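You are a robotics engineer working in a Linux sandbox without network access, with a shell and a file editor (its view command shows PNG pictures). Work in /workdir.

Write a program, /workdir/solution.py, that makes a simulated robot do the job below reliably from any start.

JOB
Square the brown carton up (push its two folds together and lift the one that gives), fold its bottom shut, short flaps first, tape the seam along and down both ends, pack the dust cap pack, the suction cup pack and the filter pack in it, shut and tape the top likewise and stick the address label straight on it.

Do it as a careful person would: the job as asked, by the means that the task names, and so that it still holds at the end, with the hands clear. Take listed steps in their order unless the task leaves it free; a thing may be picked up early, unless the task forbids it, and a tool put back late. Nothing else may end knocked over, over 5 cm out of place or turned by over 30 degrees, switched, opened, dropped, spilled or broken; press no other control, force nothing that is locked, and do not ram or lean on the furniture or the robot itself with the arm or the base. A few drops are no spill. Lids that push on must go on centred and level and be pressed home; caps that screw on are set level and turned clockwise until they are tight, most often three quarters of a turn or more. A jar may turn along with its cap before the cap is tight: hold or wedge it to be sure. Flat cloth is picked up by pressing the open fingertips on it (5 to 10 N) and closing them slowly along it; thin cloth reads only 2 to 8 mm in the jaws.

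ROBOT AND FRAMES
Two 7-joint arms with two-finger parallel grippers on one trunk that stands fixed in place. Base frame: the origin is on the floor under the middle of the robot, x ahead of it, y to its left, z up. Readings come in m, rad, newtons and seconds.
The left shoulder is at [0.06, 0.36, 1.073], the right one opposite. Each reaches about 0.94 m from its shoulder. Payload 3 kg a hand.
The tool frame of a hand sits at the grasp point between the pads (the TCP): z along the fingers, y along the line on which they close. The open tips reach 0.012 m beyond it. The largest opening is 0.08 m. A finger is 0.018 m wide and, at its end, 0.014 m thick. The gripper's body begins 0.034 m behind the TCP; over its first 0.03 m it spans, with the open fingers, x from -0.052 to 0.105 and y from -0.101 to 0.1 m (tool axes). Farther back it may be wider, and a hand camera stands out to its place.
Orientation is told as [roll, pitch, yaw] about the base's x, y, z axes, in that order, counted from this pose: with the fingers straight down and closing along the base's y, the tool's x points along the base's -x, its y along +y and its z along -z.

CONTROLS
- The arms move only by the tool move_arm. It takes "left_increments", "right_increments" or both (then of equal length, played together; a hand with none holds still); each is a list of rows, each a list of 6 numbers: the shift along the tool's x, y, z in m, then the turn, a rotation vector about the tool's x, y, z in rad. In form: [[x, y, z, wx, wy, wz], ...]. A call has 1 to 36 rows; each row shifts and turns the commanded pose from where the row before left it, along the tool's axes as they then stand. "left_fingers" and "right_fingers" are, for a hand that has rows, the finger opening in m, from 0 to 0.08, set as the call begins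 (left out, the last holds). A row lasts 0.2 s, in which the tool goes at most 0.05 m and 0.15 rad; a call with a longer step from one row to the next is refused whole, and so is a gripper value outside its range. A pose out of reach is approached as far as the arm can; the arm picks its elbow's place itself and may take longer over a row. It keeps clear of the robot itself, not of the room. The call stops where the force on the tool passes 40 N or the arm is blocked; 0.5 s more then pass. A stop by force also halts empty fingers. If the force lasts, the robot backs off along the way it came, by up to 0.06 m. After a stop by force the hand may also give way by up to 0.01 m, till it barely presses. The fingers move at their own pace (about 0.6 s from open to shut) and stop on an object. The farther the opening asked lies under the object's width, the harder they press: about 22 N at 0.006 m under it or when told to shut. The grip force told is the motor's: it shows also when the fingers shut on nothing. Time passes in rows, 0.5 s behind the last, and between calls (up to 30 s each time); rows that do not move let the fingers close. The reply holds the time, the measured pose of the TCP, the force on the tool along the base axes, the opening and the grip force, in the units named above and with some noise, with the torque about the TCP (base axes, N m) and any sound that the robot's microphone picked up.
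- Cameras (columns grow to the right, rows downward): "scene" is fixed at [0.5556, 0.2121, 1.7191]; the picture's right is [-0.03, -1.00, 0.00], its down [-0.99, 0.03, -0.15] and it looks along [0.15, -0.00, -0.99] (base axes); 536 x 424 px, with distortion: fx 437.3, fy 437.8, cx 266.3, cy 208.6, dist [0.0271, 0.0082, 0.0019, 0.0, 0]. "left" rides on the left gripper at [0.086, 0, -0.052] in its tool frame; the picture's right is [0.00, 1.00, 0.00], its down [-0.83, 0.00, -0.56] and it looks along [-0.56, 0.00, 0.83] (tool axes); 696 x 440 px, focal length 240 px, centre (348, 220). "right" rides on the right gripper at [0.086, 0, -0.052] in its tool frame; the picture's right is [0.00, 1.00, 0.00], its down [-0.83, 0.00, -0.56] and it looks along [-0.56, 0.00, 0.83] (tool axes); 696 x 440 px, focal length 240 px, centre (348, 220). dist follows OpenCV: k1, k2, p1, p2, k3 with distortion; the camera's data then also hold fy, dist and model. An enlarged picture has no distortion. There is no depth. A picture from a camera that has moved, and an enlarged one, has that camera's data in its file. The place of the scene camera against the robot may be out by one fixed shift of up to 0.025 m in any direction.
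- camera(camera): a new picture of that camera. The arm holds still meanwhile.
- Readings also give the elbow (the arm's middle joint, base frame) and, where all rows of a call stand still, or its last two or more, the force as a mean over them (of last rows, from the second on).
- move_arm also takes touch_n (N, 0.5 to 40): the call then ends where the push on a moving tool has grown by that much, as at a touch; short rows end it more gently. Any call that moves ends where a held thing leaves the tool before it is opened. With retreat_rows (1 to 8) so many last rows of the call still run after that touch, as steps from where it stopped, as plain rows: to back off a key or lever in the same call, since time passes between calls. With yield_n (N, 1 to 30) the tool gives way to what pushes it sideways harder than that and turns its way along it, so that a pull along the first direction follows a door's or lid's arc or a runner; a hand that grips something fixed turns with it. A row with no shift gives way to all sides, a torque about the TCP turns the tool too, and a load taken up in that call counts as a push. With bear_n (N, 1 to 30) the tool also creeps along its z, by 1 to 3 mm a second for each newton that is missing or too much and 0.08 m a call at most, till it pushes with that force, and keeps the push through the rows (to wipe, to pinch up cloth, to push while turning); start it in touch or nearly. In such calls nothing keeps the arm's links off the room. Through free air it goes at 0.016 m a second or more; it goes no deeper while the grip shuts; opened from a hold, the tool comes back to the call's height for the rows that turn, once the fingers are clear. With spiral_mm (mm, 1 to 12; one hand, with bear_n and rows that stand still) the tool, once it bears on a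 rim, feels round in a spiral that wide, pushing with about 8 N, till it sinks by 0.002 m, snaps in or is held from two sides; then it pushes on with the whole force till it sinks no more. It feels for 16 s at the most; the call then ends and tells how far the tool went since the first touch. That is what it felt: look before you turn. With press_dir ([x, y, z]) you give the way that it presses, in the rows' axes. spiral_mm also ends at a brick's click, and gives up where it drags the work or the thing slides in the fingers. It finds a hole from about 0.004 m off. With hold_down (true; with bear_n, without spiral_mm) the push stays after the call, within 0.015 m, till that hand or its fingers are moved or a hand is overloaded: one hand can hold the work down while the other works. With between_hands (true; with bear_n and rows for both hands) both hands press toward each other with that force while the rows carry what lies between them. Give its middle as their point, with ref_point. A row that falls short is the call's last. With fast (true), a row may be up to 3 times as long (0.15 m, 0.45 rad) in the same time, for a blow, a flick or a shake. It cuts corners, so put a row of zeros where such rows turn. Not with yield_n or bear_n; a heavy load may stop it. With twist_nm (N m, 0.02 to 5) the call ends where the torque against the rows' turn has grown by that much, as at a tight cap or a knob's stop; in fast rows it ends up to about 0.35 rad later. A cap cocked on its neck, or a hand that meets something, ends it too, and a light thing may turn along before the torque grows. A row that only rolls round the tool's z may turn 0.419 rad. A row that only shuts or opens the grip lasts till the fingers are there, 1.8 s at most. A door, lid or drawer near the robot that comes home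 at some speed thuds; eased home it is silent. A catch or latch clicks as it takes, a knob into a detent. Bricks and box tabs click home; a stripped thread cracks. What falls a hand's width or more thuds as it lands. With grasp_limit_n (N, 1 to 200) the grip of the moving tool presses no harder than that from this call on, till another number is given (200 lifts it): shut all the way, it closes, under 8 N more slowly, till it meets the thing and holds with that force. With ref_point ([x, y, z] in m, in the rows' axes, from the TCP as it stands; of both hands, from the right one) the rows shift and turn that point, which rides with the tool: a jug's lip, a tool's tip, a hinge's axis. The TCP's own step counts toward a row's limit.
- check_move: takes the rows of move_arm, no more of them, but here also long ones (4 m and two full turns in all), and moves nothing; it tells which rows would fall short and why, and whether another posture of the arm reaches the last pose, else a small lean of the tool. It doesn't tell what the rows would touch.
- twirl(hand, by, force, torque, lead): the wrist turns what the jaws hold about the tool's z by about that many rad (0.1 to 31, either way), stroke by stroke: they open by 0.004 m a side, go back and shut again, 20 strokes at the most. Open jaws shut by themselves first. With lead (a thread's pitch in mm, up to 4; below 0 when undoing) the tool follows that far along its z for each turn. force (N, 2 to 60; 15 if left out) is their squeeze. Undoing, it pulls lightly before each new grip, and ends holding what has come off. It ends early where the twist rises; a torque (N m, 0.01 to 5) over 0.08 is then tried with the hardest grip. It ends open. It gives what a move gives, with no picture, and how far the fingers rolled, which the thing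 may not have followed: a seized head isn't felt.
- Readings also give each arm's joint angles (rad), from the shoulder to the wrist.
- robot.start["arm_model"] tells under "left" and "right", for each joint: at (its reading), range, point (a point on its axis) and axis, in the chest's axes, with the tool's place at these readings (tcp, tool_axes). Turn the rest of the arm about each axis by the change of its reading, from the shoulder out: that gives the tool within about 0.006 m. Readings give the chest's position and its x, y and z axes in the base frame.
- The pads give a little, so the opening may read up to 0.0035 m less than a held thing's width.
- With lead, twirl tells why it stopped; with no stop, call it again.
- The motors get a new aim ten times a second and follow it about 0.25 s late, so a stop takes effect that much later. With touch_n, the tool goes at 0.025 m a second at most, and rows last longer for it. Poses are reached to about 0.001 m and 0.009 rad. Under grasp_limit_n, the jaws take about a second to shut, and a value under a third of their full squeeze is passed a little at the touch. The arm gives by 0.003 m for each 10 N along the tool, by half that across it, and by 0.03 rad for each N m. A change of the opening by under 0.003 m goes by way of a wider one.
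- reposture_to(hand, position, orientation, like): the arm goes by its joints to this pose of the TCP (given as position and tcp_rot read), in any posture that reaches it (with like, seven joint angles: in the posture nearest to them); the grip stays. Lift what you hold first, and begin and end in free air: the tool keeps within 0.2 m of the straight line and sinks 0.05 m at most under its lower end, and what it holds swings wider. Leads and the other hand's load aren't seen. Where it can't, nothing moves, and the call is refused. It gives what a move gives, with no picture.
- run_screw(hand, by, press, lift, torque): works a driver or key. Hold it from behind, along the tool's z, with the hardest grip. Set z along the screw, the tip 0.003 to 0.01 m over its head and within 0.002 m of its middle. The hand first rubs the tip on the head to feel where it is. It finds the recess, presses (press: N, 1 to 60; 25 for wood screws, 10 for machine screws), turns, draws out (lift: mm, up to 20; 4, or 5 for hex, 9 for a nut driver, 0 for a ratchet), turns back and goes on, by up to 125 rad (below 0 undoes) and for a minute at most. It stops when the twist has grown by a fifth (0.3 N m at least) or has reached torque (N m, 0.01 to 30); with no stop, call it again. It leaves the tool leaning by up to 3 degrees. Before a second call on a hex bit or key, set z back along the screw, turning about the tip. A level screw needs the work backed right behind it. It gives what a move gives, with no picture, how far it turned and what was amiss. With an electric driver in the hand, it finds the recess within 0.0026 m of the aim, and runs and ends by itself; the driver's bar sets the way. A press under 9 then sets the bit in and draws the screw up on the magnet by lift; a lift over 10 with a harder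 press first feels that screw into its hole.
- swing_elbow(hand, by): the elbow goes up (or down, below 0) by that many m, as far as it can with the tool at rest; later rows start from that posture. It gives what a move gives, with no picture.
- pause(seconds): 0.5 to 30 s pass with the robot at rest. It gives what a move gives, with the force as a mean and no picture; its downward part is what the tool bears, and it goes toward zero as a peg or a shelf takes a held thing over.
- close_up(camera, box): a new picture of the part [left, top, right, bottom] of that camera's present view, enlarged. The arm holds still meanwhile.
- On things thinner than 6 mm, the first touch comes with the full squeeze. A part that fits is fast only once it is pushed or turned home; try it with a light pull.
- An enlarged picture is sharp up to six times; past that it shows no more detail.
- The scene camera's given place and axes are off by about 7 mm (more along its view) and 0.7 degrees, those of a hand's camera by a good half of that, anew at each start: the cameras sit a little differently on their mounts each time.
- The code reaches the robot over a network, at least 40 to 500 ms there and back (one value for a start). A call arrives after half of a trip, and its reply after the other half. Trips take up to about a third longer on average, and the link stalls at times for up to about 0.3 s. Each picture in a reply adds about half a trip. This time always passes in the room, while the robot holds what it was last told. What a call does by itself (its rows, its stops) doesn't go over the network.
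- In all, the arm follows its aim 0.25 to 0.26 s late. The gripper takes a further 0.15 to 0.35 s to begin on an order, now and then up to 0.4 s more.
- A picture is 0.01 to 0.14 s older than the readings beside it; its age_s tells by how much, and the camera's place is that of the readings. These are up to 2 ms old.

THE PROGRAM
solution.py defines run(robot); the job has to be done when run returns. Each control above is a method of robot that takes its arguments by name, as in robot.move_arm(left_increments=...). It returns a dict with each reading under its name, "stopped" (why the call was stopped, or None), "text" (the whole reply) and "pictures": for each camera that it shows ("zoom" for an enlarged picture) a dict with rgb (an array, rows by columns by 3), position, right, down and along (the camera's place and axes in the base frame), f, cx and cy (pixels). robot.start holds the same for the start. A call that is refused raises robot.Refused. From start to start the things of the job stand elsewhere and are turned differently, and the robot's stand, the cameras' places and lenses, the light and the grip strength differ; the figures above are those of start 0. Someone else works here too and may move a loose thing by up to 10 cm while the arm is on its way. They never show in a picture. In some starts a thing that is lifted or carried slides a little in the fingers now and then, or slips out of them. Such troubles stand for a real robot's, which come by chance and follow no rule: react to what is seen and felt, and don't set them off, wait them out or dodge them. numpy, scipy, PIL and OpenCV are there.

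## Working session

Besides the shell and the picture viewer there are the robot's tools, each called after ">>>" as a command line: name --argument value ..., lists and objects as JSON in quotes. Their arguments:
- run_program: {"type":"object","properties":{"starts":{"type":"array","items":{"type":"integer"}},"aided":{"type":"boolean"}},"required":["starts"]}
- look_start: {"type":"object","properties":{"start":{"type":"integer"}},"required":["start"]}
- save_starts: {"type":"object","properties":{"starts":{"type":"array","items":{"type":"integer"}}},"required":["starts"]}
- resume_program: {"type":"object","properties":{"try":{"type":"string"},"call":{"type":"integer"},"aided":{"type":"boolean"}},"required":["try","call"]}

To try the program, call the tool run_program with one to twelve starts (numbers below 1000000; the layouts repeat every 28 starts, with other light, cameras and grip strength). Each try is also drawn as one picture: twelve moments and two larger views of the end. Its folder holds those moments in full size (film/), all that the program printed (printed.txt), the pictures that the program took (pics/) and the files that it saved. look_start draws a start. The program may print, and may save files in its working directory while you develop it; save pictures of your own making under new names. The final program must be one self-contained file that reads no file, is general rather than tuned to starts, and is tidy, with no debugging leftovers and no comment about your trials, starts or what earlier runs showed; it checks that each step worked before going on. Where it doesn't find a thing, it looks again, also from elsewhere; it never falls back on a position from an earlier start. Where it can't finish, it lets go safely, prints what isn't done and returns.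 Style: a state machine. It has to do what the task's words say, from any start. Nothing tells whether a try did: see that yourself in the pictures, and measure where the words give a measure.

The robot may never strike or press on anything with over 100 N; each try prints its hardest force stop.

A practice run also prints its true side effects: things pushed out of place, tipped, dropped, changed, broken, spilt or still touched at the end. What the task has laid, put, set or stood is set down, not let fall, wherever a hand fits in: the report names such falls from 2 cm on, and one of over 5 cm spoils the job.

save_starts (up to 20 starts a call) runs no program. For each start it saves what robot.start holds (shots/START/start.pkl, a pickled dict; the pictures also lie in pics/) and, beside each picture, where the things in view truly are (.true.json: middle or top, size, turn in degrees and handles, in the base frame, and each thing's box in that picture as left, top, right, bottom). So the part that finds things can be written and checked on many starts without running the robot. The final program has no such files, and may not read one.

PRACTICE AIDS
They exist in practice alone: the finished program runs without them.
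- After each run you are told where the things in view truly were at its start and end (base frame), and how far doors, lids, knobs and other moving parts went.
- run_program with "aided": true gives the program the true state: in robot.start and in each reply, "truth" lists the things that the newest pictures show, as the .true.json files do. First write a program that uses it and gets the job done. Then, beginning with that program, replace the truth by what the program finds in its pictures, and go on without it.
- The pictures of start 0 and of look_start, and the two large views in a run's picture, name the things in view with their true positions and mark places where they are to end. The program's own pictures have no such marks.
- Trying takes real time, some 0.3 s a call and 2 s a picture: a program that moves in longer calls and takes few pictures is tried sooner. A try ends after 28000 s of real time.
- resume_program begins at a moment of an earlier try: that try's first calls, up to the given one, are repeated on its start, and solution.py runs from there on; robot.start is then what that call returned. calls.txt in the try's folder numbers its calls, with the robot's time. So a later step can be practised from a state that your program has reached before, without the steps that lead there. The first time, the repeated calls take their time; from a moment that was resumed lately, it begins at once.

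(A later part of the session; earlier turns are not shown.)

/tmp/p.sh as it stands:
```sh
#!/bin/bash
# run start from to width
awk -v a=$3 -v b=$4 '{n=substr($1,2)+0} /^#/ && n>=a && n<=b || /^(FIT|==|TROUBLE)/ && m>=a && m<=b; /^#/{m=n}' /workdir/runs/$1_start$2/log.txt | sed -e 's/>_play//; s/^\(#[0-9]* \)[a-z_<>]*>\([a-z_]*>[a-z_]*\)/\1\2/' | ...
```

>>> run_program --starts '[0,2,3,10,13,16,20,48]' --aided true

```text
start 0: the program ran to its end; ended at 525 s after 217 calls; force stops 0; side effects: tape gun on the floor; picture: runs/088_start0/film.png
truly, at the start (base frame, m): brown carton middle [0.686, 0.379, 0.742], turned -57.0 degrees; dust cap pack middle [0.656, 0.03, 0.76], turned -29.0 degrees; brown carton inside top [0.65, 0.356, 0.818], turned -57.0 degrees; suction cup pack middle [0.898, 0.153, 0.758], turned -148.0 degrees; filter pack middle [0.612, -0.077, 0.756], turned 0.0 degrees; address label middle [0.841, -0.001, 0.815], turned -83.0 degrees; brown carton left bottom flap middle [0.598, 0.364, 0.748], turned to 0.0 degrees (shut 90.0, open 0.0); brown carton front bottom flap middle [0.613, 0.332, 0.742], turned to 0.0 degrees (shut 90.0, open 0.0); brown carton left wall middle [0.667, 0.409, 0.748], turned to 2.0 degrees (shut 90.0, open 0.0); brown carton right bottom flap middle [0.718, 0.179, 0.744], turned to -0.0 degrees (shut 90.0, open 0.0); brown carton back bottom flap middle [0.695, 0.206, 0.751], turned to 0.0 degrees (shut 90.0, open 0.0); brown carton left top flap middle [0.736, 0.454, 0.748], turned to 0.0 degrees (shut 90.0, open 0.0)
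truly, at the end (base frame, m): brown carton middle [0.586, 0.267, 0.864], turned -146.0 degrees; dust cap pack middle [0.58, -0.177, 0.76], turned 0.0 degrees; brown carton inside top [0.629, 0.203, 0.906], turned -146.0 degrees; suction cup pack middle [0.583, 0.809, 0.758], turned 180.0 degrees; filter pack middle [0.612, -0.077, 0.756], turned 0.0 degrees; address label middle [0.841, -0.001, 0.815], turned -83.0 degrees
truly, parts that move: brown carton left bottom flap turns from 90 (shut) to 0 (open) degrees: 0 at the start, 0 to 116.3 on the way, 88.2 at the end; brown carton front bottom flap turns from 90 (shut) to 0 (open) degrees: 0 at the start, 0 to 90.3 on the way, 52.8 at the end; brown carton left wall turns from 90 (shut) to 0 (open) degrees: 2 at the start, 2 to 132.8 on the way, 88.5 at the end; brown carton right bottom flap turns from 90 (shut) to 0 (open) degrees: -0 at the start, -0 to 121.7 on the way, 88.2 at the end; brown carton back bottom flap turns from 90 (shut) to 0 (open) degrees: 0 at the start, 0 to 90.3 on the way, 52.9 at the end; brown carton left top flap turns from 90 (shut) to 0 (open) degrees: 0 at the start, 0 to 0 on the way, 0 at the end; brown carton front top flap turns from 90 (shut) to 0 (open) degrees: 0 at the start, -0.4 to 7.3 on the way, 2 at the end; brown carton back wall turns from 90 (shut) to 0 (open) degrees: 178 at the start, 47.2 to 178 on the way, 91.5 at the end
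; done; 1; calls; 166; 
p0.16 #166-195 True [0.475, 0.42] 59.0 76; EARLY #207 the tape gun is not to be seen; END the tape gun is not to be seen

start 2: the program ran to its end; ended at 620 s after 238 calls; force stops 0; side effects: tape gun on the floor; picture: runs/088_start2/film.png
truly, at the start (base frame, m): dust cap pack middle [0.684, -0.187, 0.76], turned 113.0 degrees; brown carton inside top [0.7, 0.363, 0.818], turned -80.0 degrees; suction cup pack middle [0.667, 0.03, 0.758], turned -175.0 degrees; filter pack middle [0.711, -0.08, 0.756], turned -21.0 degrees; address label middle [0.866, -0.019, 0.815], turned -71.0 degrees; brown carton left bottom flap middle [0.654, 0.391, 0.748], turned to 0.0 degrees (shut 90.0, open 0.0); brown carton front bottom flap middle [0.656, 0.355, 0.742], turned to 0.0 degrees (shut 90.0, open 0.0); brown carton left wall middle [0.735, 0.404, 0.748], turned to 2.0 degrees (shut 90.0, open 0.0); brown carton back bottom flap middle [0.681, 0.208, 0.751], turned to 0.0 degrees (shut 90.0, open 0.0); brown carton left top flap middle [0.817, 0.418, 0.748], turned to 0.0 degrees (shut 90.0, open 0.0); brown carton back wall middle [0.767, 0.222, 0.751], turned to 178.0 degrees (shut 90.0, open 0.0); brown carton front top flap middle [0.826, 0.384, 0.742], turned to 0.0 degrees (shut 90.0, open 0.0); brown carton right wall middle [0.772, 0.187, 0.744], turned to 2.0 degrees (shut 90.0, open 0.0); red tape gun middle [0.767, 0.662, 0.769], turned -19.0 degrees; brown carton back top flap middle [0.852, 0.237, 0.751], turned to 0.0 degrees (shut 90.0, open 0.0)
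truly, at the end (base frame, m): brown carton middle [0.591, 0.266, 0.864], turned -148.0 degrees; dust cap pack middle [0.684, -0.187, 0.76], turned 113.0 degrees; brown carton inside top [0.632, 0.201, 0.906], turned -148.0 degrees; suction cup pack middle [0.576, -0.074, 0.758], turned -180.0 degrees; filter pack middle [0.711, -0.08, 0.756], turned -21.0 degrees; address label middle [0.866, -0.019, 0.815], turned -71.0 degrees
truly, parts that move: brown carton left bottom flap turns from 90 (shut) to 0 (open) degrees: 0 at the start, 0 to 114.3 on the way, 88.7 at the end; brown carton front bottom flap turns from 90 (shut) to 0 (open) degrees: 0 at the start, 0 to 90.3 on the way, 53 at the end; brown carton left wall turns from 90 (shut) to 0 (open) degrees: 2 at the start, 2 to 132 on the way, 87.5 at the end; brown carton back bottom flap turns from 90 (shut) to 0 (open) degrees: 0 at the start, 0 to 90.3 on the way, 53.1 at the end; brown carton left top flap turns from 90 (shut) to 0 (open) degrees: 0 at the start, 0 to 0 on the way, 0 at the end; brown carton back wall turns from 90 (shut) to 0 (open) degrees: 178 at the start, 48 to 178 on the way, 92.5 at the end; brown carton front top flap turns from 90 (shut) to 0 (open) degrees: 0 at the start, -0.1 to 7.9 on the way, 1.9 at the end; brown carton right wall turns from 90 (shut) to 0 (open) degrees: 2 at the start, 2 to 132 on the way, 87.5 at the end
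; done; 1; calls; 138; 
p0.95 #138-164 True [0.77, 0.616] 5.0 0; p0.93 #164-190 True [0.761, 0.612] 5.0 0; r0.57 #190-216 True [0.564, 0.464] 11.0 38; EARLY #228 the tape gun is not to be seen; END the tape gun is not to be seen

start 3: the program ran to its end; ended at 583 s after 200 calls; force stops 0; side effects: tape gun on the floor; picture: runs/088_start3/film.png
truly, at the start (base frame, m): dust cap pack middle [0.608, 0.06, 0.76], turned -164.0 degrees; brown carton inside top [0.712, 0.36, 0.818], turned -91.0 degrees; suction cup pack middle [0.726, 0.033, 0.758], turned -123.0 degrees; filter pack middle [0.616, -0.065, 0.756], turned -125.0 degrees; address label middle [0.833, -0.049, 0.815], turned -90.0 degrees; label feeder middle [0.859, -0.049, 0.777], turned -90.0 degrees; brown carton front bottom flap middle [0.667, 0.361, 0.742], turned to 0.0 degrees (shut 90.0, open 0.0); brown carton left bottom flap middle [0.672, 0.396, 0.748], turned to 0.0 degrees (shut 90.0, open 0.0); brown carton back bottom flap middle [0.665, 0.211, 0.751], turned to 0.0 degrees (shut 90.0, open 0.0); brown carton right bottom flap middle [0.669, 0.176, 0.744], turned to -0.0 degrees (shut 90.0, open 0.0); brown carton left wall middle [0.754, 0.395, 0.748], turned to 2.0 degrees (shut 90.0, open 0.0); brown carton back wall middle [0.752, 0.21, 0.751], turned to 178.0 degrees (shut 90.0, open 0.0); brown carton right wall middle [0.751, 0.174, 0.744], turned to 2.0 degrees (shut 90.0, open 0.0)
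truly, at the end (base frame, m): brown carton middle [0.593, 0.271, 0.864], turned -146.0 degrees; dust cap pack middle [0.583, -0.18, 0.76], turned 180.0 degrees; brown carton inside top [0.636, 0.207, 0.906], turned -146.0 degrees; suction cup pack middle [0.574, 0.809, 0.758], turned -91.0 degrees; filter pack middle [0.579, -0.072, 0.756], turned 180.0 degrees; address label middle [0.833, -0.049, 0.815], turned -90.0 degrees
truly, parts that move: brown carton front bottom flap turns from 90 (shut) to 0 (open) degrees: 0 at the start, -1.5 to 90.3 on the way, 53 at the end; brown carton left bottom flap turns from 90 (shut) to 0 (open) degrees: 0 at the start, 0 to 112.3 on the way, 88.7 at the end; brown carton back bottom flap turns from 90 (shut) to 0 (open) degrees: 0 at the start, -0.3 to 90.3 on the way, 53.1 at the end; brown carton right bottom flap turns from 90 (shut) to 0 (open) degrees: -0 at the start, -0 to 124.2 on the way, 88.8 at the end; brown carton left wall turns from 90 (shut) to 0 (open) degrees: 2 at the start, 2 to 135 on the way, 87.5 at the end; brown carton back wall turns from 90 (shut) to 0 (open) degrees: 178 at the start, 45 to 178 on the way, 92.5 at the end; brown carton right wall turns from 90 (shut) to 0 (open) degrees: 2 at the start, 2 to 135 on the way, 87.5 at the end; brown carton left top flap turns from 90 (shut) to 0 (open) degrees: 0 at the start, 0 to 0 on the way, 0 at the end
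; done; 1; calls; 149; 
p0.24 #149-178 True [0.495, 0.453] 63.0 69; EARLY #190 the tape gun is not to be seen; END the tape gun is not to be seen

start 10: the program ran to its end; ended at 719 s after 282 calls; force stops 0; side effects: tape gun on the floor; picture: runs/088_start10/film.png
truly, at the start (base frame, m): dust cap pack middle [0.645, 0.002, 0.76], turned -34.0 degrees; brown carton inside top [0.602, 0.356, 0.818], turned -89.0 degrees; suction cup pack middle [0.82, -0.082, 0.758], turned 80.0 degrees; filter pack middle [0.662, -0.128, 0.756], turned 153.0 degrees; address label middle [0.866, 0.04, 0.815], turned -85.0 degrees; brown carton left bottom flap middle [0.561, 0.391, 0.748], turned to 0.0 degrees (shut 90.0, open 0.0); brown carton left wall middle [0.644, 0.392, 0.748], turned to 2.0 degrees (shut 90.0, open 0.0); brown carton front bottom flap middle [0.558, 0.356, 0.742], turned to 0.0 degrees (shut 90.0, open 0.0); brown carton left top flap middle [0.726, 0.393, 0.748], turned to 0.0 degrees (shut 90.0, open 0.0); brown carton front top flap middle [0.73, 0.358, 0.742], turned to 0.0 degrees (shut 90.0, open 0.0); brown carton back bottom flap middle [0.56, 0.206, 0.751], turned to 0.0 degrees (shut 90.0, open 0.0); brown carton back wall middle [0.646, 0.207, 0.751], turned to 178.0 degrees (shut 90.0, open 0.0); brown carton right bottom flap middle [0.564, 0.171, 0.744], turned to -0.0 degrees (shut 90.0, open 0.0); brown carton right wall middle [0.647, 0.172, 0.744], turned to 2.0 degrees (shut 90.0, open 0.0); brown carton back top flap middle [0.732, 0.208, 0.751], turned to 0.0 degrees (shut 90.0, open 0.0); brown carton right top flap middle [0.729, 0.173, 0.744], turned to -0.0 degrees (shut 90.0, open 0.0)
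truly, at the end (base frame, m): brown carton middle [0.591, 0.266, 0.864], turned -147.0 degrees; dust cap pack middle [0.582, 0.81, 0.76], turned -1.0 degrees; brown carton inside top [0.633, 0.202, 0.906], turned -147.0 degrees; suction cup pack middle [0.82, -0.082, 0.758], turned 80.0 degrees; filter pack middle [0.662, -0.128, 0.756], turned 153.0 degrees; address label middle [0.866, 0.04, 0.815], turned -85.0 degrees
truly, parts that move: brown carton left bottom flap turns from 90 (shut) to 0 (open) degrees: 0 at the start, 0 to 117.1 on the way, 88.8 at the end; brown carton left wall turns from 90 (shut) to 0 (open) degrees: 2 at the start, 2 to 134 on the way, 87.5 at the end; brown carton front bottom flap turns from 90 (shut) to 0 (open) degrees: 0 at the start, 0 to 90.3 on the way, 53.1 at the end; brown carton left top flap turns from 90 (shut) to 0 (open) degrees: 0 at the start, 0 to 0 on the way, 0 at the end; brown carton front top flap turns from 90 (shut) to 0 (open) degrees: 0 at the start, 0 to 5.9 on the way, 2 at the end; brown carton back bottom flap turns from 90 (shut) to 0 (open) degrees: 0 at the start, 0 to 90.3 on the way, 53.1 at the end; brown carton back wall turns from 90 (shut) to 0 (open) degrees: 178 at the start, 46 to 178 on the way, 92.5 at the end; brown carton right bottom flap turns from 90 (shut) to 0 (open) degrees: -0 at the start, -0 to 130.8 on the way, 88.8 at the end
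; done; 1; calls; 128; 
p0.98 #128-154 True [0.756, 0.611] 12.0 0; p0.88 #154-180 True [0.751, 0.58] 33.0 0; r0.62 #180-206 True [0.541, 0.461] 46.0 41; EARLY #245 the tape gun is not to be seen clearly; END the tape gun is not to be seen clearly

start 13: the program ran to its end; ended at 485 s after 202 calls; force stops 0; side effects: tape gun on the floor; picture: runs/088_start13/film.png
truly, at the start (base frame, m): brown carton middle [0.738, 0.356, 0.742], turned -98.0 degrees; dust cap pack middle [0.628, 0.002, 0.76], turned -165.0 degrees; brown carton inside top [0.696, 0.361, 0.818], turned -98.0 degrees; suction cup pack middle [0.733, 0.04, 0.758], turned -101.0 degrees; filter pack middle [0.676, -0.101, 0.756], turned 52.0 degrees; address label middle [0.866, 0.0, 0.815], turned -97.0 degrees; brown carton left bottom flap middle [0.661, 0.402, 0.748], turned to 0.0 degrees (shut 90.0, open 0.0); brown carton front bottom flap middle [0.652, 0.368, 0.742], turned to 0.0 degrees (shut 90.0, open 0.0); brown carton left wall middle [0.743, 0.39, 0.748], turned to 2.0 degrees (shut 90.0, open 0.0); brown carton back bottom flap middle [0.631, 0.219, 0.751], turned to 0.0 degrees (shut 90.0, open 0.0); label feeder middle [0.891, -0.003, 0.777], turned -97.0 degrees; brown carton right bottom flap middle [0.63, 0.184, 0.744], turned to -0.0 degrees (shut 90.0, open 0.0); red tape gun middle [0.728, 0.599, 0.769], turned 0.0 degrees; brown carton back wall middle [0.717, 0.207, 0.751], turned to 178.0 degrees (shut 90.0, open 0.0); brown carton left top flap middle [0.824, 0.379, 0.748], turned to 0.0 degrees (shut 90.0, open 0.0); brown carton right wall middle [0.712, 0.172, 0.744], turned to 2.0 degrees (shut 90.0, open 0.0)
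truly, at the end (base frame, m): brown carton middle [0.566, 0.253, 0.864], turned -143.0 degrees; dust cap pack middle [0.581, -0.178, 0.76], turned -180.0 degrees; brown carton inside top [0.612, 0.191, 0.906], turned -143.0 degrees; suction cup pack middle [0.581, 0.807, 0.758], turned 0.0 degrees; filter pack middle [0.676, -0.101, 0.756], turned 52.0 degrees; address label middle [0.866, 0.0, 0.815], turned -97.0 degrees
truly, parts that move: brown carton left bottom flap turns from 90 (shut) to 0 (open) degrees: 0 at the start, 0 to 130.2 on the way, 87.6 at the end; brown carton front bottom flap turns from 90 (shut) to 0 (open) degrees: 0 at the start, 0 to 90.3 on the way, 53 at the end; brown carton left wall turns from 90 (shut) to 0 (open) degrees: 2 at the start, 2 to 134.3 on the way, 89.4 at the end; brown carton back bottom flap turns from 90 (shut) to 0 (open) degrees: 0 at the start, 0 to 90.3 on the way, 52.6 at the end; brown carton right bottom flap turns from 90 (shut) to 0 (open) degrees: -0 at the start, -0 to 115 on the way, 87.5 at the end; brown carton back wall turns from 90 (shut) to 0 (open) degrees: 178 at the start, 45.7 to 178 on the way, 90.6 at the end; brown carton left top flap turns from 90 (shut) to 0 (open) degrees: 0 at the start, 0 to 0 on the way, 0 at the end; brown carton right wall turns from 90 (shut) to 0 (open) degrees: 2 at the start, 2 to 134.3 on the way, 89.4 at the end
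; done; 1; calls; 150; 
p0.65 #150-180 True [0.614, 0.542] 42.0 31; EARLY #192 the tape gun is not to be seen; END the tape gun is not to be seen

start 16: the program ran to its end; ended at 539 s after 218 calls; force stops 1, the hardest at 40 N; side effects: tape gun on the floor; picture: runs/088_start16/film.png
truly, at the start (base frame, m): dust cap pack middle [0.708, -0.02, 0.76], turned -30.0 degrees; brown carton inside top [0.742, 0.341, 0.818], turned -128.0 degrees; suction cup pack middle [0.85, -0.11, 0.758], turned 35.0 degrees; filter pack middle [0.634, -0.13, 0.756], turned 29.0 degrees; address label middle [0.851, 0.021, 0.815], turned -89.0 degrees; brown carton back bottom flap middle [0.615, 0.249, 0.751], turned to 0.0 degrees (shut 90.0, open 0.0); brown carton back wall middle [0.684, 0.196, 0.751], turned to 178.0 degrees (shut 90.0, open 0.0); brown carton right wall middle [0.662, 0.168, 0.744], turned to 2.0 degrees (shut 90.0, open 0.0); brown carton front bottom flap middle [0.707, 0.368, 0.742], turned to 0.0 degrees (shut 90.0, open 0.0); brown carton left bottom flap middle [0.732, 0.393, 0.748], turned to 0.0 degrees (shut 90.0, open 0.0); brown carton back top flap middle [0.752, 0.144, 0.751], turned to 0.0 degrees (shut 90.0, open 0.0); brown carton right top flap middle [0.728, 0.118, 0.744], turned to -0.0 degrees (shut 90.0, open 0.0); brown carton left wall middle [0.797, 0.343, 0.748], turned to 2.0 degrees (shut 90.0, open 0.0)
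truly, at the end (base frame, m): brown carton middle [0.574, 0.252, 0.864], turned -145.0 degrees; dust cap pack middle [0.582, 0.849, 0.76], turned 0.0 degrees; brown carton inside top [0.618, 0.19, 0.906], turned -145.0 degrees; suction cup pack middle [0.85, -0.11, 0.758], turned 35.0 degrees; filter pack middle [0.634, -0.13, 0.756], turned 29.0 degrees; address label middle [0.851, 0.021, 0.815], turned -89.0 degrees
truly, parts that move: brown carton back bottom flap turns from 90 (shut) to 0 (open) degrees: 0 at the start, 0 to 90.3 on the way, 52.6 at the end; brown carton back wall turns from 90 (shut) to 0 (open) degrees: 178 at the start, 48.8 to 178 on the way, 90.3 at the end; brown carton right wall turns from 90 (shut) to 0 (open) degrees: 2 at the start, 2 to 131.2 on the way, 89.7 at the end; brown carton front bottom flap turns from 90 (shut) to 0 (open) degrees: 0 at the start, 0 to 90.3 on the way, 52.9 at the end; brown carton left bottom flap turns from 90 (shut) to 0 (open) degrees: 0 at the start, 0 to 128.3 on the way, 87.3 at the end; brown carton back top flap turns from 90 (shut) to 0 (open) degrees: 0 at the start, -1.2 to 7.2 on the way, 0 at the end; brown carton right top flap turns from 90 (shut) to 0 (open) degrees: -0 at the start, -0 to 0.3 on the way, 0.3 at the end; brown carton left wall turns from 90 (shut) to 0 (open) degrees: 2 at the start, 2 to 131.2 on the way, 89.7 at the end
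; done; 1; calls; 140; 
p0.84 #140-166 True [0.762, 0.529] 11.0 0; p0.71 #166-196 True [0.639, 0.59] 27.0 31; EARLY #208 the tape gun is not to be seen; END the tape gun is not to be seen

start 20: the program ran to its end; ended at 673 s after 266 calls; force stops 0; side effects: tape gun on the floor; picture: runs/088_start20/film.png
truly, at the start (base frame, m): brown carton middle [0.756, 0.379, 0.742], turned -103.0 degrees; dust cap pack middle [0.563, 0.02, 0.76], turned -89.0 degrees; brown carton inside top [0.715, 0.388, 0.818], turned -103.0 degrees; suction cup pack middle [0.667, -0.102, 0.758], turned 172.0 degrees; filter pack middle [0.668, -0.005, 0.756], turned 79.0 degrees; address label middle [0.841, -0.066, 0.815], turned -100.0 degrees; brown carton front bottom flap middle [0.671, 0.398, 0.742], turned to 0.0 degrees (shut 90.0, open 0.0); brown carton left bottom flap middle [0.683, 0.431, 0.748], turned to 0.0 degrees (shut 90.0, open 0.0); brown carton back bottom flap middle [0.638, 0.251, 0.751], turned to 0.0 degrees (shut 90.0, open 0.0); brown carton left wall middle [0.763, 0.413, 0.748], turned to 2.0 degrees (shut 90.0, open 0.0); brown carton back wall middle [0.723, 0.232, 0.751], turned to 178.0 degrees (shut 90.0, open 0.0); red tape gun middle [0.723, 0.615, 0.769], turned -2.0 degrees; brown carton right wall middle [0.715, 0.198, 0.744], turned to 2.0 degrees (shut 90.0, open 0.0)
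truly, at the end (base frame, m): brown carton middle [0.583, 0.259, 0.864], turned -146.0 degrees; dust cap pack middle [0.582, -0.178, 0.76], turned 0.0 degrees; brown carton inside top [0.626, 0.195, 0.906], turned -146.0 degrees; suction cup pack middle [0.667, -0.102, 0.758], turned 172.0 degrees; filter pack middle [0.582, 0.808, 0.756], turned 90.0 degrees; address label middle [0.841, -0.066, 0.815], turned -100.0 degrees
truly, parts that move: brown carton front bottom flap turns from 90 (shut) to 0 (open) degrees: 0 at the start, 0 to 90.3 on the way, 52.8 at the end; brown carton left bottom flap turns from 90 (shut) to 0 (open) degrees: 0 at the start, 0 to 118.9 on the way, 87.9 at the end; brown carton back bottom flap turns from 90 (shut) to 0 (open) degrees: 0 at the start, 0 to 90.3 on the way, 52.8 at the end; brown carton left wall turns from 90 (shut) to 0 (open) degrees: 2 at the start, 2 to 130.9 on the way, 89 at the end; brown carton back wall turns from 90 (shut) to 0 (open) degrees: 178 at the start, 49.1 to 178 on the way, 91 at the end; brown carton right wall turns from 90 (shut) to 0 (open) degrees: 2 at the start, 2 to 130.9 on the way, 89 at the end; brown carton right top flap turns from 90 (shut) to 0 (open) degrees: -0 at the start, -0 to 0.2 on the way, 0.2 at the end; brown carton left top flap turns from 90 (shut) to 0 (open) degrees: 0 at the start, 0 to 0 on the way, 0 at the end
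; done; 1; calls; 149; 
p0.81 #149-215 True [0.73, 0.569] 21.0 0; p0.45 #215-244 True [0.554, 0.506] 58.0 48; EARLY #256 the tape gun is not to be seen; END the tape gun is not to be seen

start 48: the program ran to its end; ended at 512 s after 199 calls; force stops 0; side effects: tape gun on the floor; picture: runs/088_start48/film.png
truly, at the start (base frame, m): dust cap pack middle [0.563, 0.02, 0.76], turned -89.0 degrees; brown carton inside top [0.715, 0.388, 0.818], turned -103.0 degrees; suction cup pack middle [0.667, -0.102, 0.758], turned 172.0 degrees; filter pack middle [0.668, -0.005, 0.756], turned 79.0 degrees; address label middle [0.841, -0.066, 0.815], turned -100.0 degrees; label feeder middle [0.866, -0.071, 0.777], turned -100.0 degrees; brown carton back bottom flap middle [0.638, 0.251, 0.751], turned to 0.0 degrees (shut 90.0, open 0.0); brown carton front bottom flap middle [0.671, 0.398, 0.742], turned to 0.0 degrees (shut 90.0, open 0.0); brown carton left bottom flap middle [0.683, 0.431, 0.748], turned to 0.0 degrees (shut 90.0, open 0.0); brown carton right bottom flap middle [0.635, 0.216, 0.744], turned to -0.0 degrees (shut 90.0, open 0.0); brown carton back wall middle [0.723, 0.232, 0.751], turned to 178.0 degrees (shut 90.0, open 0.0); brown carton left wall middle [0.763, 0.413, 0.748], turned to 2.0 degrees (shut 90.0, open 0.0); brown carton right wall middle [0.715, 0.198, 0.744], turned to 2.0 degrees (shut 90.0, open 0.0); brown carton right top flap middle [0.795, 0.18, 0.744], turned to -0.0 degrees (shut 90.0, open 0.0)
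truly, at the end (base frame, m): brown carton middle [0.583, 0.27, 0.864], turned -146.0 degrees; dust cap pack middle [0.58, -0.178, 0.76], turned 0.0 degrees; brown carton inside top [0.626, 0.206, 0.906], turned -146.0 degrees; suction cup pack middle [0.667, -0.102, 0.758], turned 172.0 degrees; filter pack middle [0.577, 0.806, 0.756], turned 90.0 degrees; address label middle [0.841, -0.066, 0.815], turned -100.0 degrees
truly, parts that move: brown carton back bottom flap turns from 90 (shut) to 0 (open) degrees: 0 at the start, 0 to 90.3 on the way, 53 at the end; brown carton front bottom flap turns from 90 (shut) to 0 (open) degrees: 0 at the start, 0 to 90.3 on the way, 53 at the end; brown carton left bottom flap turns from 90 (shut) to 0 (open) degrees: 0 at the start, 0 to 114.3 on the way, 88.7 at the end; brown carton right bottom flap turns from 90 (shut) to 0 (open) degrees: -0 at the start, -0 to 122.7 on the way, 88.7 at the end; brown carton back wall turns from 90 (shut) to 0 (open) degrees: 178 at the start, 45 to 178 on the way, 92.5 at the end; brown carton left wall turns from 90 (shut) to 0 (open) degrees: 2 at the start, 2 to 135 on the way, 87.5 at the end; brown carton right wall turns from 90 (shut) to 0 (open) degrees: 2 at the start, 2 to 135 on the way, 87.5 at the end; brown carton right top flap turns from 90 (shut) to 0 (open) degrees: -0 at the start, -0 to 0.2 on the way, 0.2 at the end
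; done; 1; calls; 148; 
p0.54 #148-177 True [0.581, 0.534] 52.0 40; EARLY #189 the tape gun is not to be seen; END the tape gun is not to be seen
```

```bash
cd /workdir; grep -H "DROP at" runs/088*/log.txt | sed 's/runs.088_//; s/.log.txt//' ; /tmp/p.sh 088 20 163 216 170 | grep -v "travel\|ease"
```

```text
start0:DROP at [0.478 0.414 1.121] z [ 0.482 -0.874 -0.063]
start10:DROP at [0.678 0.624 0.997] z [-0.183 -0.042 -0.982]
start10:DROP at [0.648 0.596 1.012] z [-0.051 -0.226 -0.973]
start10:DROP at [0.519 0.423 1.083] z [ 0.453 -0.387 -0.803]
start13:DROP at [0.594 0.505 1.044] z [ 0.178 -0.513 -0.84 ]
start16:DROP at [0.649 0.6   1.023] z [ 0.032 -0.246 -0.969]
start16:DROP at [0.615 0.562 1.042] z [ 0.176 -0.449 -0.876]
start2:DROP at [0.709 0.642 1.   ] z [-0.143 -0.02  -0.989]
start2:DROP at [0.7   0.636 1.004] z [-0.114 -0.069 -0.991]
start2:DROP at [0.529 0.444 1.08 ] z [ 0.237 -0.467 -0.852]
start20:DROP at [0.632 0.551 1.021] z [ 0.022 -0.302 -0.953]
start20:DROP at [0.544 0.472 1.076] z [ 0.353 -0.73  -0.585]
start3:DROP at [0.497 0.442 1.11 ] z [ 0.447 -0.877 -0.178]
start48:DROP at [0.566 0.499 1.063] z [ 0.272 -0.653 -0.707]
#163 return_gun>put_gun_down L(376 223 183) F(-0.3 0.3 0.8) g22.1 T0.29 R(45 -8 65) F(-1.0 -1.3 11.7) g49.7
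#164 return_gun>put_gun_down L(376 224 184) F(0.0 0.2 3.1) g50.1 T-0.01 R(45 -8 65) F(-0.2 -1.6 12.2) g49.7 heard: thud
#165 return_gun>put_gun_down L(376 223 184) F(-0.0 -0.1 4.3) g0.0 T0.01 R(45 -8 65) F(-0.4 -1.4 12.0) g49.7
TROUBLE #165 return_gun dropped
#166 recover>let_go pause R(45 -8 65) F(-0.2 -1.5 12.2) g49.7
#167 recover>let_go L(210 293 204) F(0.3 -0.4 -0.1) g12.1 R(45 -8 65) F(-0.1 -1.7 12.1) g49.7
== #170 right_fallen_gun t=421 real=550
#172 search>overview camera R(45 -9 65) F(-1.3 -2.4 14.3) g49.7
FIT #172 gun_in  1 [0.647 0.493] 53.4 [0.62] cpu 4.2 guess [-54. -86.  53.] up False tilt 18 err [-14.9 -89.   29.4]
FIT #172 gun_in  1 [0.529 0.333] -127.6 [0.32] cpu 4.4 guess [-172. -246. -128.] up True tilt 18 err [-133.1 -248.5   28.4]
#174 look>reposture reposture_to R(45 -8 65) F(-0.8 -0.9 14.1) g49.7
#175 track>look camera R(45 -8 65) F(-0.8 -0.9 14.1) g49.7
FIT #175 gun_in  1 [0.649 0.492] 52.5 [0.67] cpu 0.5 guess [ 2. -0. -1.] up False tilt 0 err [-0.8 -0.5 -0.5]
#176 swing_gun>grip_gun L(70 170 -45) F(2.0 5.4 2.2) g42.0 R(46 -11 65) F(-0.1 -3.0 13.7) g49.6 {bbf=90 fbf=90 ftf=3 lbf=90 lw=89 rbf=90}
#177 swing_gun>grip_gun touch=8 L(69 170 -51) F(-1.5 5.1 1.5) g42.0 R(45 -10 65) F(0.6 -3.3 13.3) g49.6
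#178 right_fallen_gun>swing_gun touch=6 L(69 170 -54) F(-0.6 4.2 3.0) g42.0 R(45 -10 65) F(-1.4 -2.0 14.5) g49.6
#179 swing_gun>grip L(69 170 -54) F(0.0 3.0 1.7) g42.0 R(45 -10 65) F(-1.2 -3.1 13.4) g49.6
#180 right_fallen_gun>swing_gun L(70 170 -5) F(0.6 2.8 -0.9) g42.0 R(46 -10 65) F(1.3 -1.8 12.9) g49.6 {bbf=90 btf=3 fbf=90 ftf=2 lbf=90 lw=89 rbf=90}
TROUBLE #180 right_fallen_gun something is in the way of the fingers
#181 recover>let_go L(70 169 41) F(-0.4 0.4 -0.4) g54.1 R(46 -8 65) F(1.8 -0.5 13.7) g49.6 {bbf=90 btf=2 fbf=90 ftf=3 lbf=90 lw=89 rbf=90}
== #184 right_fallen_gun t=453 real=606
#186 search>overview camera R(45 -8 65) F(1.0 0.4 13.5) g49.4
FIT #186 gun_in  1 [0.647 0.493] 53.4 [0.61] cpu 5.0 guess [-54. -86.  53.] up False tilt 0 err [-2.8 -0.1  0.4]
FIT #186 gun_in  1 [0.529 0.333] -127.2 [0.32] cpu 5.3 guess [-172. -246. -127.] up True tilt 0 err [-120.6 -160.2   -0.2]
#188 look>reposture reposture_to R(45 -8 65) F(2.6 0.6 13.1) g49.4
#189 track>look camera R(45 -8 65) F(2.6 0.6 13.1) g49.4
FIT #189 gun_in  1 [0.649 0.493] 52.7 [0.67] cpu 0.5 guess [ 2. -0. -1.] up False tilt 0 err [-0.9 -0.3 -0.3]
#190 swing_gun>grip_gun L(71 168 -47) F(2.4 5.0 1.9) g42.0 R(46 -10 65) F(2.1 -3.1 12.6) g49.8 {bbf=90 btf=2 fbf=90 lbf=90 lw=89 rbf=90}
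#191 swing_gun>grip_gun touch=8 L(70 168 -50) F(0.8 3.6 1.7) g42.0 R(46 -10 65) F(1.4 -2.6 13.8) g49.2
#192 right_fallen_gun>swing_gun touch=6 L(69 169 -56) F(-0.5 3.2 0.9) g42.0 R(46 -9 65) F(0.6 -1.5 12.3) g49.2
#193 swing_gun>grip L(69 169 -55) F(-0.7 2.9 0.5) g42.0 R(46 -9 65) F(0.9 -2.2 13.3) g49.2
#194 right_fallen_gun>swing_gun L(68 168 -4) F(0.7 1.4 0.1) g42.0 R(46 -9 65) F(2.6 -1.7 13.4) g49.2 {bbf=90 btf=3 fbf=90 lbf=90 lw=89 rbf=90}
TROUBLE #194 right_fallen_gun something is in the way of the fingers
#195 recover>let_go L(68 169 39) F(-0.6 0.3 -0.5) g54.0 R(46 -8 65) F(3.1 -0.2 13.2) g49.2 {bbf=90 btf=3 fbf=90 ftf=2 lbf=90 lw=89 rbf=90}
== #198 right_fallen_gun t=486 real=671
#200 search>overview camera R(45 -8 65) F(-1.2 -0.4 14.1) g49.2
FIT #200 gun_in  1 [0.647 0.493] 53.4 [0.61] cpu 4.4 guess [-54. -86.  53.] up False tilt 0 err [-2.7 -0.   0.4]
FIT #200 gun_in  1 [0.531 0.332] -125.9 [0.33] cpu 4.6 guess [-170. -248. -126.] up True tilt 0 err [-118.7 -161.5    1.1]
#202 look>reposture reposture_to R(45 -7 65) F(0.7 -0.1 13.1) g49.3
#203 track>look camera R(45 -7 65) F(0.7 -0.1 13.1) g49.3
FIT #203 gun_in  1 [0.649 0.493] 52.7 [0.66] cpu 0.4 guess [ 2. -0. -1.] up False tilt 0 err [-0.9 -0.2 -0.3]
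#204 swing_gun>grip_gun L(68 170 -47) F(0.7 1.4 -1.1) g41.8 R(45 -8 65) F(1.0 0.2 13.4) g49.6
#205 swing_gun>grip_gun touch=8 L(70 169 -90) F(0.9 -0.6 -0.9) g41.8 R(45 -8 65) F(-0.2 -0.6 13.9) g49.6
#206 grip_gun>grip L(70 170 -89) F(0.4 0.3 0.0) g22.0 R(45 -8 65) F(0.2 -0.5 13.6) g49.6
#207 right_fallen_gun>swing_gun L(71 169 202) F(-1.2 0.1 -4.6) g22.0 R(46 -8 65) F(-0.3 0.1 13.9) g49.6 {bbf=90 btf=2 fbf=90 lbf=90 lw=89 rbf=90}
#208 right_fallen_gun>swing_gun L(418 216 204) F(0.2 -0.5 -3.3) g22.0 R(46 -8 65) F(-1.0 0.3 12.7) g49.6
#209 right_fallen_gun>swing_gun L(165 258 -74) F(-1.3 -0.9 -0.1) g25.8 R(46 -8 65) F(-1.9 -0.0 14.1) g49.6 {bbf=90 btf=2 fbf=90 ftf=2 lbf=90 lw=89 rbf=90}
#210 right_fallen_gun>swing_gun touch=6 L(166 258 -83) F(-1.9 -0.3 -1.1) g23.4 R(46 -8 65) F(0.7 -0.1 14.2) g49.6
#211 swing_gun>grip L(166 259 -82) F(0.0 0.1 -0.2) g42.1 R(46 -8 65) F(-0.0 0.2 13.8) g49.6
#212 right_fallen_gun>swing_gun L(168 259 -35) F(0.0 0.0 0.3) g42.1 R(46 -8 65) F(1.0 -0.5 13.6) g49.6
#214 look>reposture reposture_to R(45 -7 65) F(0.2 -0.3 13.5) g49.6
#215 track>look camera R(45 -7 65) F(0.2 -0.3 13.5) g49.6
FIT #215 gun_in  1 [0.729 0.569] 20.8 [0.67] cpu 0.3 guess [  3. -11.  -4.] up False tilt 0 err [-1.2 -0.5 -0.2]
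== #215 fetch_gun t=535 real=758
#216 fetch_gun bear_=13 R(45 -7 65) F(0.3 -0.4 13.2) g49.6
```

```bash
cd /workdir; grep -H "STOP" runs/088*/log.txt | cut -c1-220; /tmp/p.sh 088 16 176 186 200; sed -n 1,75p src/c1_tools.py
```

```text
runs/088_start16/log.txt:#65 square_carton>push_open>lift L(642 395 871) F(0.0 3.9 1.3) g80.1 R(634 77 762) F(-1.3 -3.3 1.8) g39.8 STOP stopped in row 3 (right hand): the force on the tool passed its limit  {lw=22}
#176 fetch_gun>raise_gun L(413 92 -65) F(0.8 0.2 0.6) g22.0 T0.24 R(55 -7 65) F(0.9 -2.0 12.5) g49.8 {bbf=90 fbf=90 ftf=7 lbf=90 lw=90 rbf=90}
#177 fetch_gun>raise_gun L(143 297 192) F(-0.9 0.1 0.1) g22.0 T0.15 R(55 -6 65) F(1.0 -0.7 13.2) g49.9
#178 fetch_gun>raise_gun L(1 250 109) F(-0.3 0.4 -0.7) g22.0 T-0.02 R(55 -6 65) F(-0.3 -3.0 12.9) g49.9
#179 fetch_gun>gun_hold camera L(1 250 109) F(-0.3 0.4 -0.7) g22.0 T-0.02 R(55 -6 65) F(-0.3 -3.0 12.9) g49.9
FIT #179 handle_in [ 2.8  0.  -1.2] -12.1  true [ 4.1 -1.4 -1.6] -12.3
== #179 return_gun t=438 real=608
#180 return_gun>put_gun_down L(370 267 224) F(0.2 -0.1 -0.2) g22.0 T0.24 R(55 -6 65) F(0.4 -1.6 13.3) g49.9
#181 return_gun>put_gun_down L(369 266 224) F(0.0 -0.2 3.3) g49.8 T-0.01 R(55 -6 65) F(0.3 -1.6 12.9) g49.9 heard: thud, thud
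#182 return_gun>put_gun_down L(369 267 225) F(0.1 -0.0 4.2) g0.0 T-0.02 R(55 -6 65) F(0.6 -1.6 12.8) g49.9
TROUBLE #182 return_gun dropped
#183 recover>let_go pause R(55 -6 65) F(0.1 -1.6 12.8) g49.9
#184 recover>let_go L(203 326 222) F(0.1 0.4 0.4) g12.1 R(55 -6 65) F(0.5 -1.4 12.6) g49.9
#185 withdraw>travel L(121 365 236) F(0.3 -0.8 0.6) g12.1 R(55 -6 65) F(0.2 -1.7 12.8) g49.9
#186 let_go>ease L(121 365 236) F(0.1 0.1 -0.2) g12.1 R(55 -6 65) F(0.3 -1.6 12.9) g49.9


# ---------------------------------------------------------------- handling the tape gun and the label

TAIL, LABEL_SIDE = 0.046, -0.028
REAR, REAR_TO_NOSE = -0.132, 0.283


def drawn_near(gun):
    """The gun, shifted as far as it takes for the left hand to reach its grasp."""
    return Gun(gun.middle + within_reach('left', *gun_grasp(gun))[0] - gun_grasp(gun)[0], gun.yaw)


class Sticking(Handling):

    def find_gun(self, guess):
        def look(gun):
            above = within_reach('left', *gun_grasp(gun, 0.15))
            self.travel({'left': (level(above[0], 1.0), above[1])}, fingers=0.08)
            self.reposture('left', above, POSTURE['left'])
            return [self.view('left')]

        return self.track('tape gun', guess, look, gun_in, 0.4, ['left'])

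    def search_gun(self):
        """Looks for a gun that has fallen, and so may lie any way round and either side up."""
        def fit(views):
            guesses = [Gun((self.table.near + 0.17, self.table.left - 0.42), 0, upturned) for upturned in (False, True)]
            return max((gun_in(views, guess, (0.18, 0.3, 180)) for guess in guesses), key=lambda found: found[1])

        return self.find_gun(self.search('tape gun', fit, 0.45, ['left']))

    def holds_gun(self):
        return 0.012 < self.gap('left') < 0.036

    def gun_hold(self):
        """How the gun lies in the left hand now."""
        hold = handle_in(self.view('left'), self.pose('left'))
        require(hold and self.holds_gun(), 'the tape gun is not in the hand')
        return hold

    def grip_gun(self, pose, **options):
        self.go('left', within_reach('left', pose[0] + 0.045 * Z, pose[1]), fingers=0.042)
        require(not self.go('left', pose, step=0.005, touch_n=8), 'something is in the way of the fingers')
        self.grip('left', 0.0, 8, **options)
        require(abs(self.gap('left') - HANDLE_WIDTH) < 0.005, 'the fingers have missed the handle')

    def slide_gun(self, gun, goal):
        """Slides the gun over the table by the rear of its handle, which is in reach where its middle is not."""
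        self.grip_gun(gun_grasp(gun, 0, Hold(), -0.107))
        self.go('left', gun_grasp(goal, 0, Hold(), -0.107), step=0.01, turn=0.05)
        self.grip('left', 0.042, 3)
        self.shift('left', 0.05 * Z)
        return self.find_gun(goal)

    def swing_gun(self, gun, goal):
        """Lifts the gun by its rear in a light grip, so that it hangs nose down, and lays it down as the goal lies."""
        p, R = gun_grasp(gun, 0, Hold(), REAR)
        turned = rot(Z, goal.yaw - gun.yaw + 180 * (gun.upturned != goal.upturned)) @ R

        def laying(angle):
            point = goal.handle(REAR + REAR_TO_NOSE * (1 - cos(angle)), REAR_TO_NOSE * sin(angle))
            return point, rot(goal.across, -0.6 * angle) @ turned

        try:
            self.grip_gun((p, R), grasp_limit_n=14)
            hanging = REAR_TO_NOSE + 0.01
            self.go('left', within_reach('left', p + hanging * Z, R), step=0.015, slack=0.03)
            self.go('left', (goal.handle(REAR + 0.1, hanging), turned), (laying(85)[0] + 0.01 * Z, laying(85)[1]), step=0.02, turn=0.1, slack=0.03)
            self.go('left', *[laying(angle) for angle in sweep(85, 3, 3)], slack=0.03)
        finally:
            self.go('left', (level(self.pose('left')[0], p[2] - 0.005), None), step=0.005, touch_n=6, slack=0.05)
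            self.grip('left', 0.042, 4, grasp_limit_n=200)
            self.shift('left', 0.05 * Z, slack=0.05)
        return self.find_gun(goal)
```

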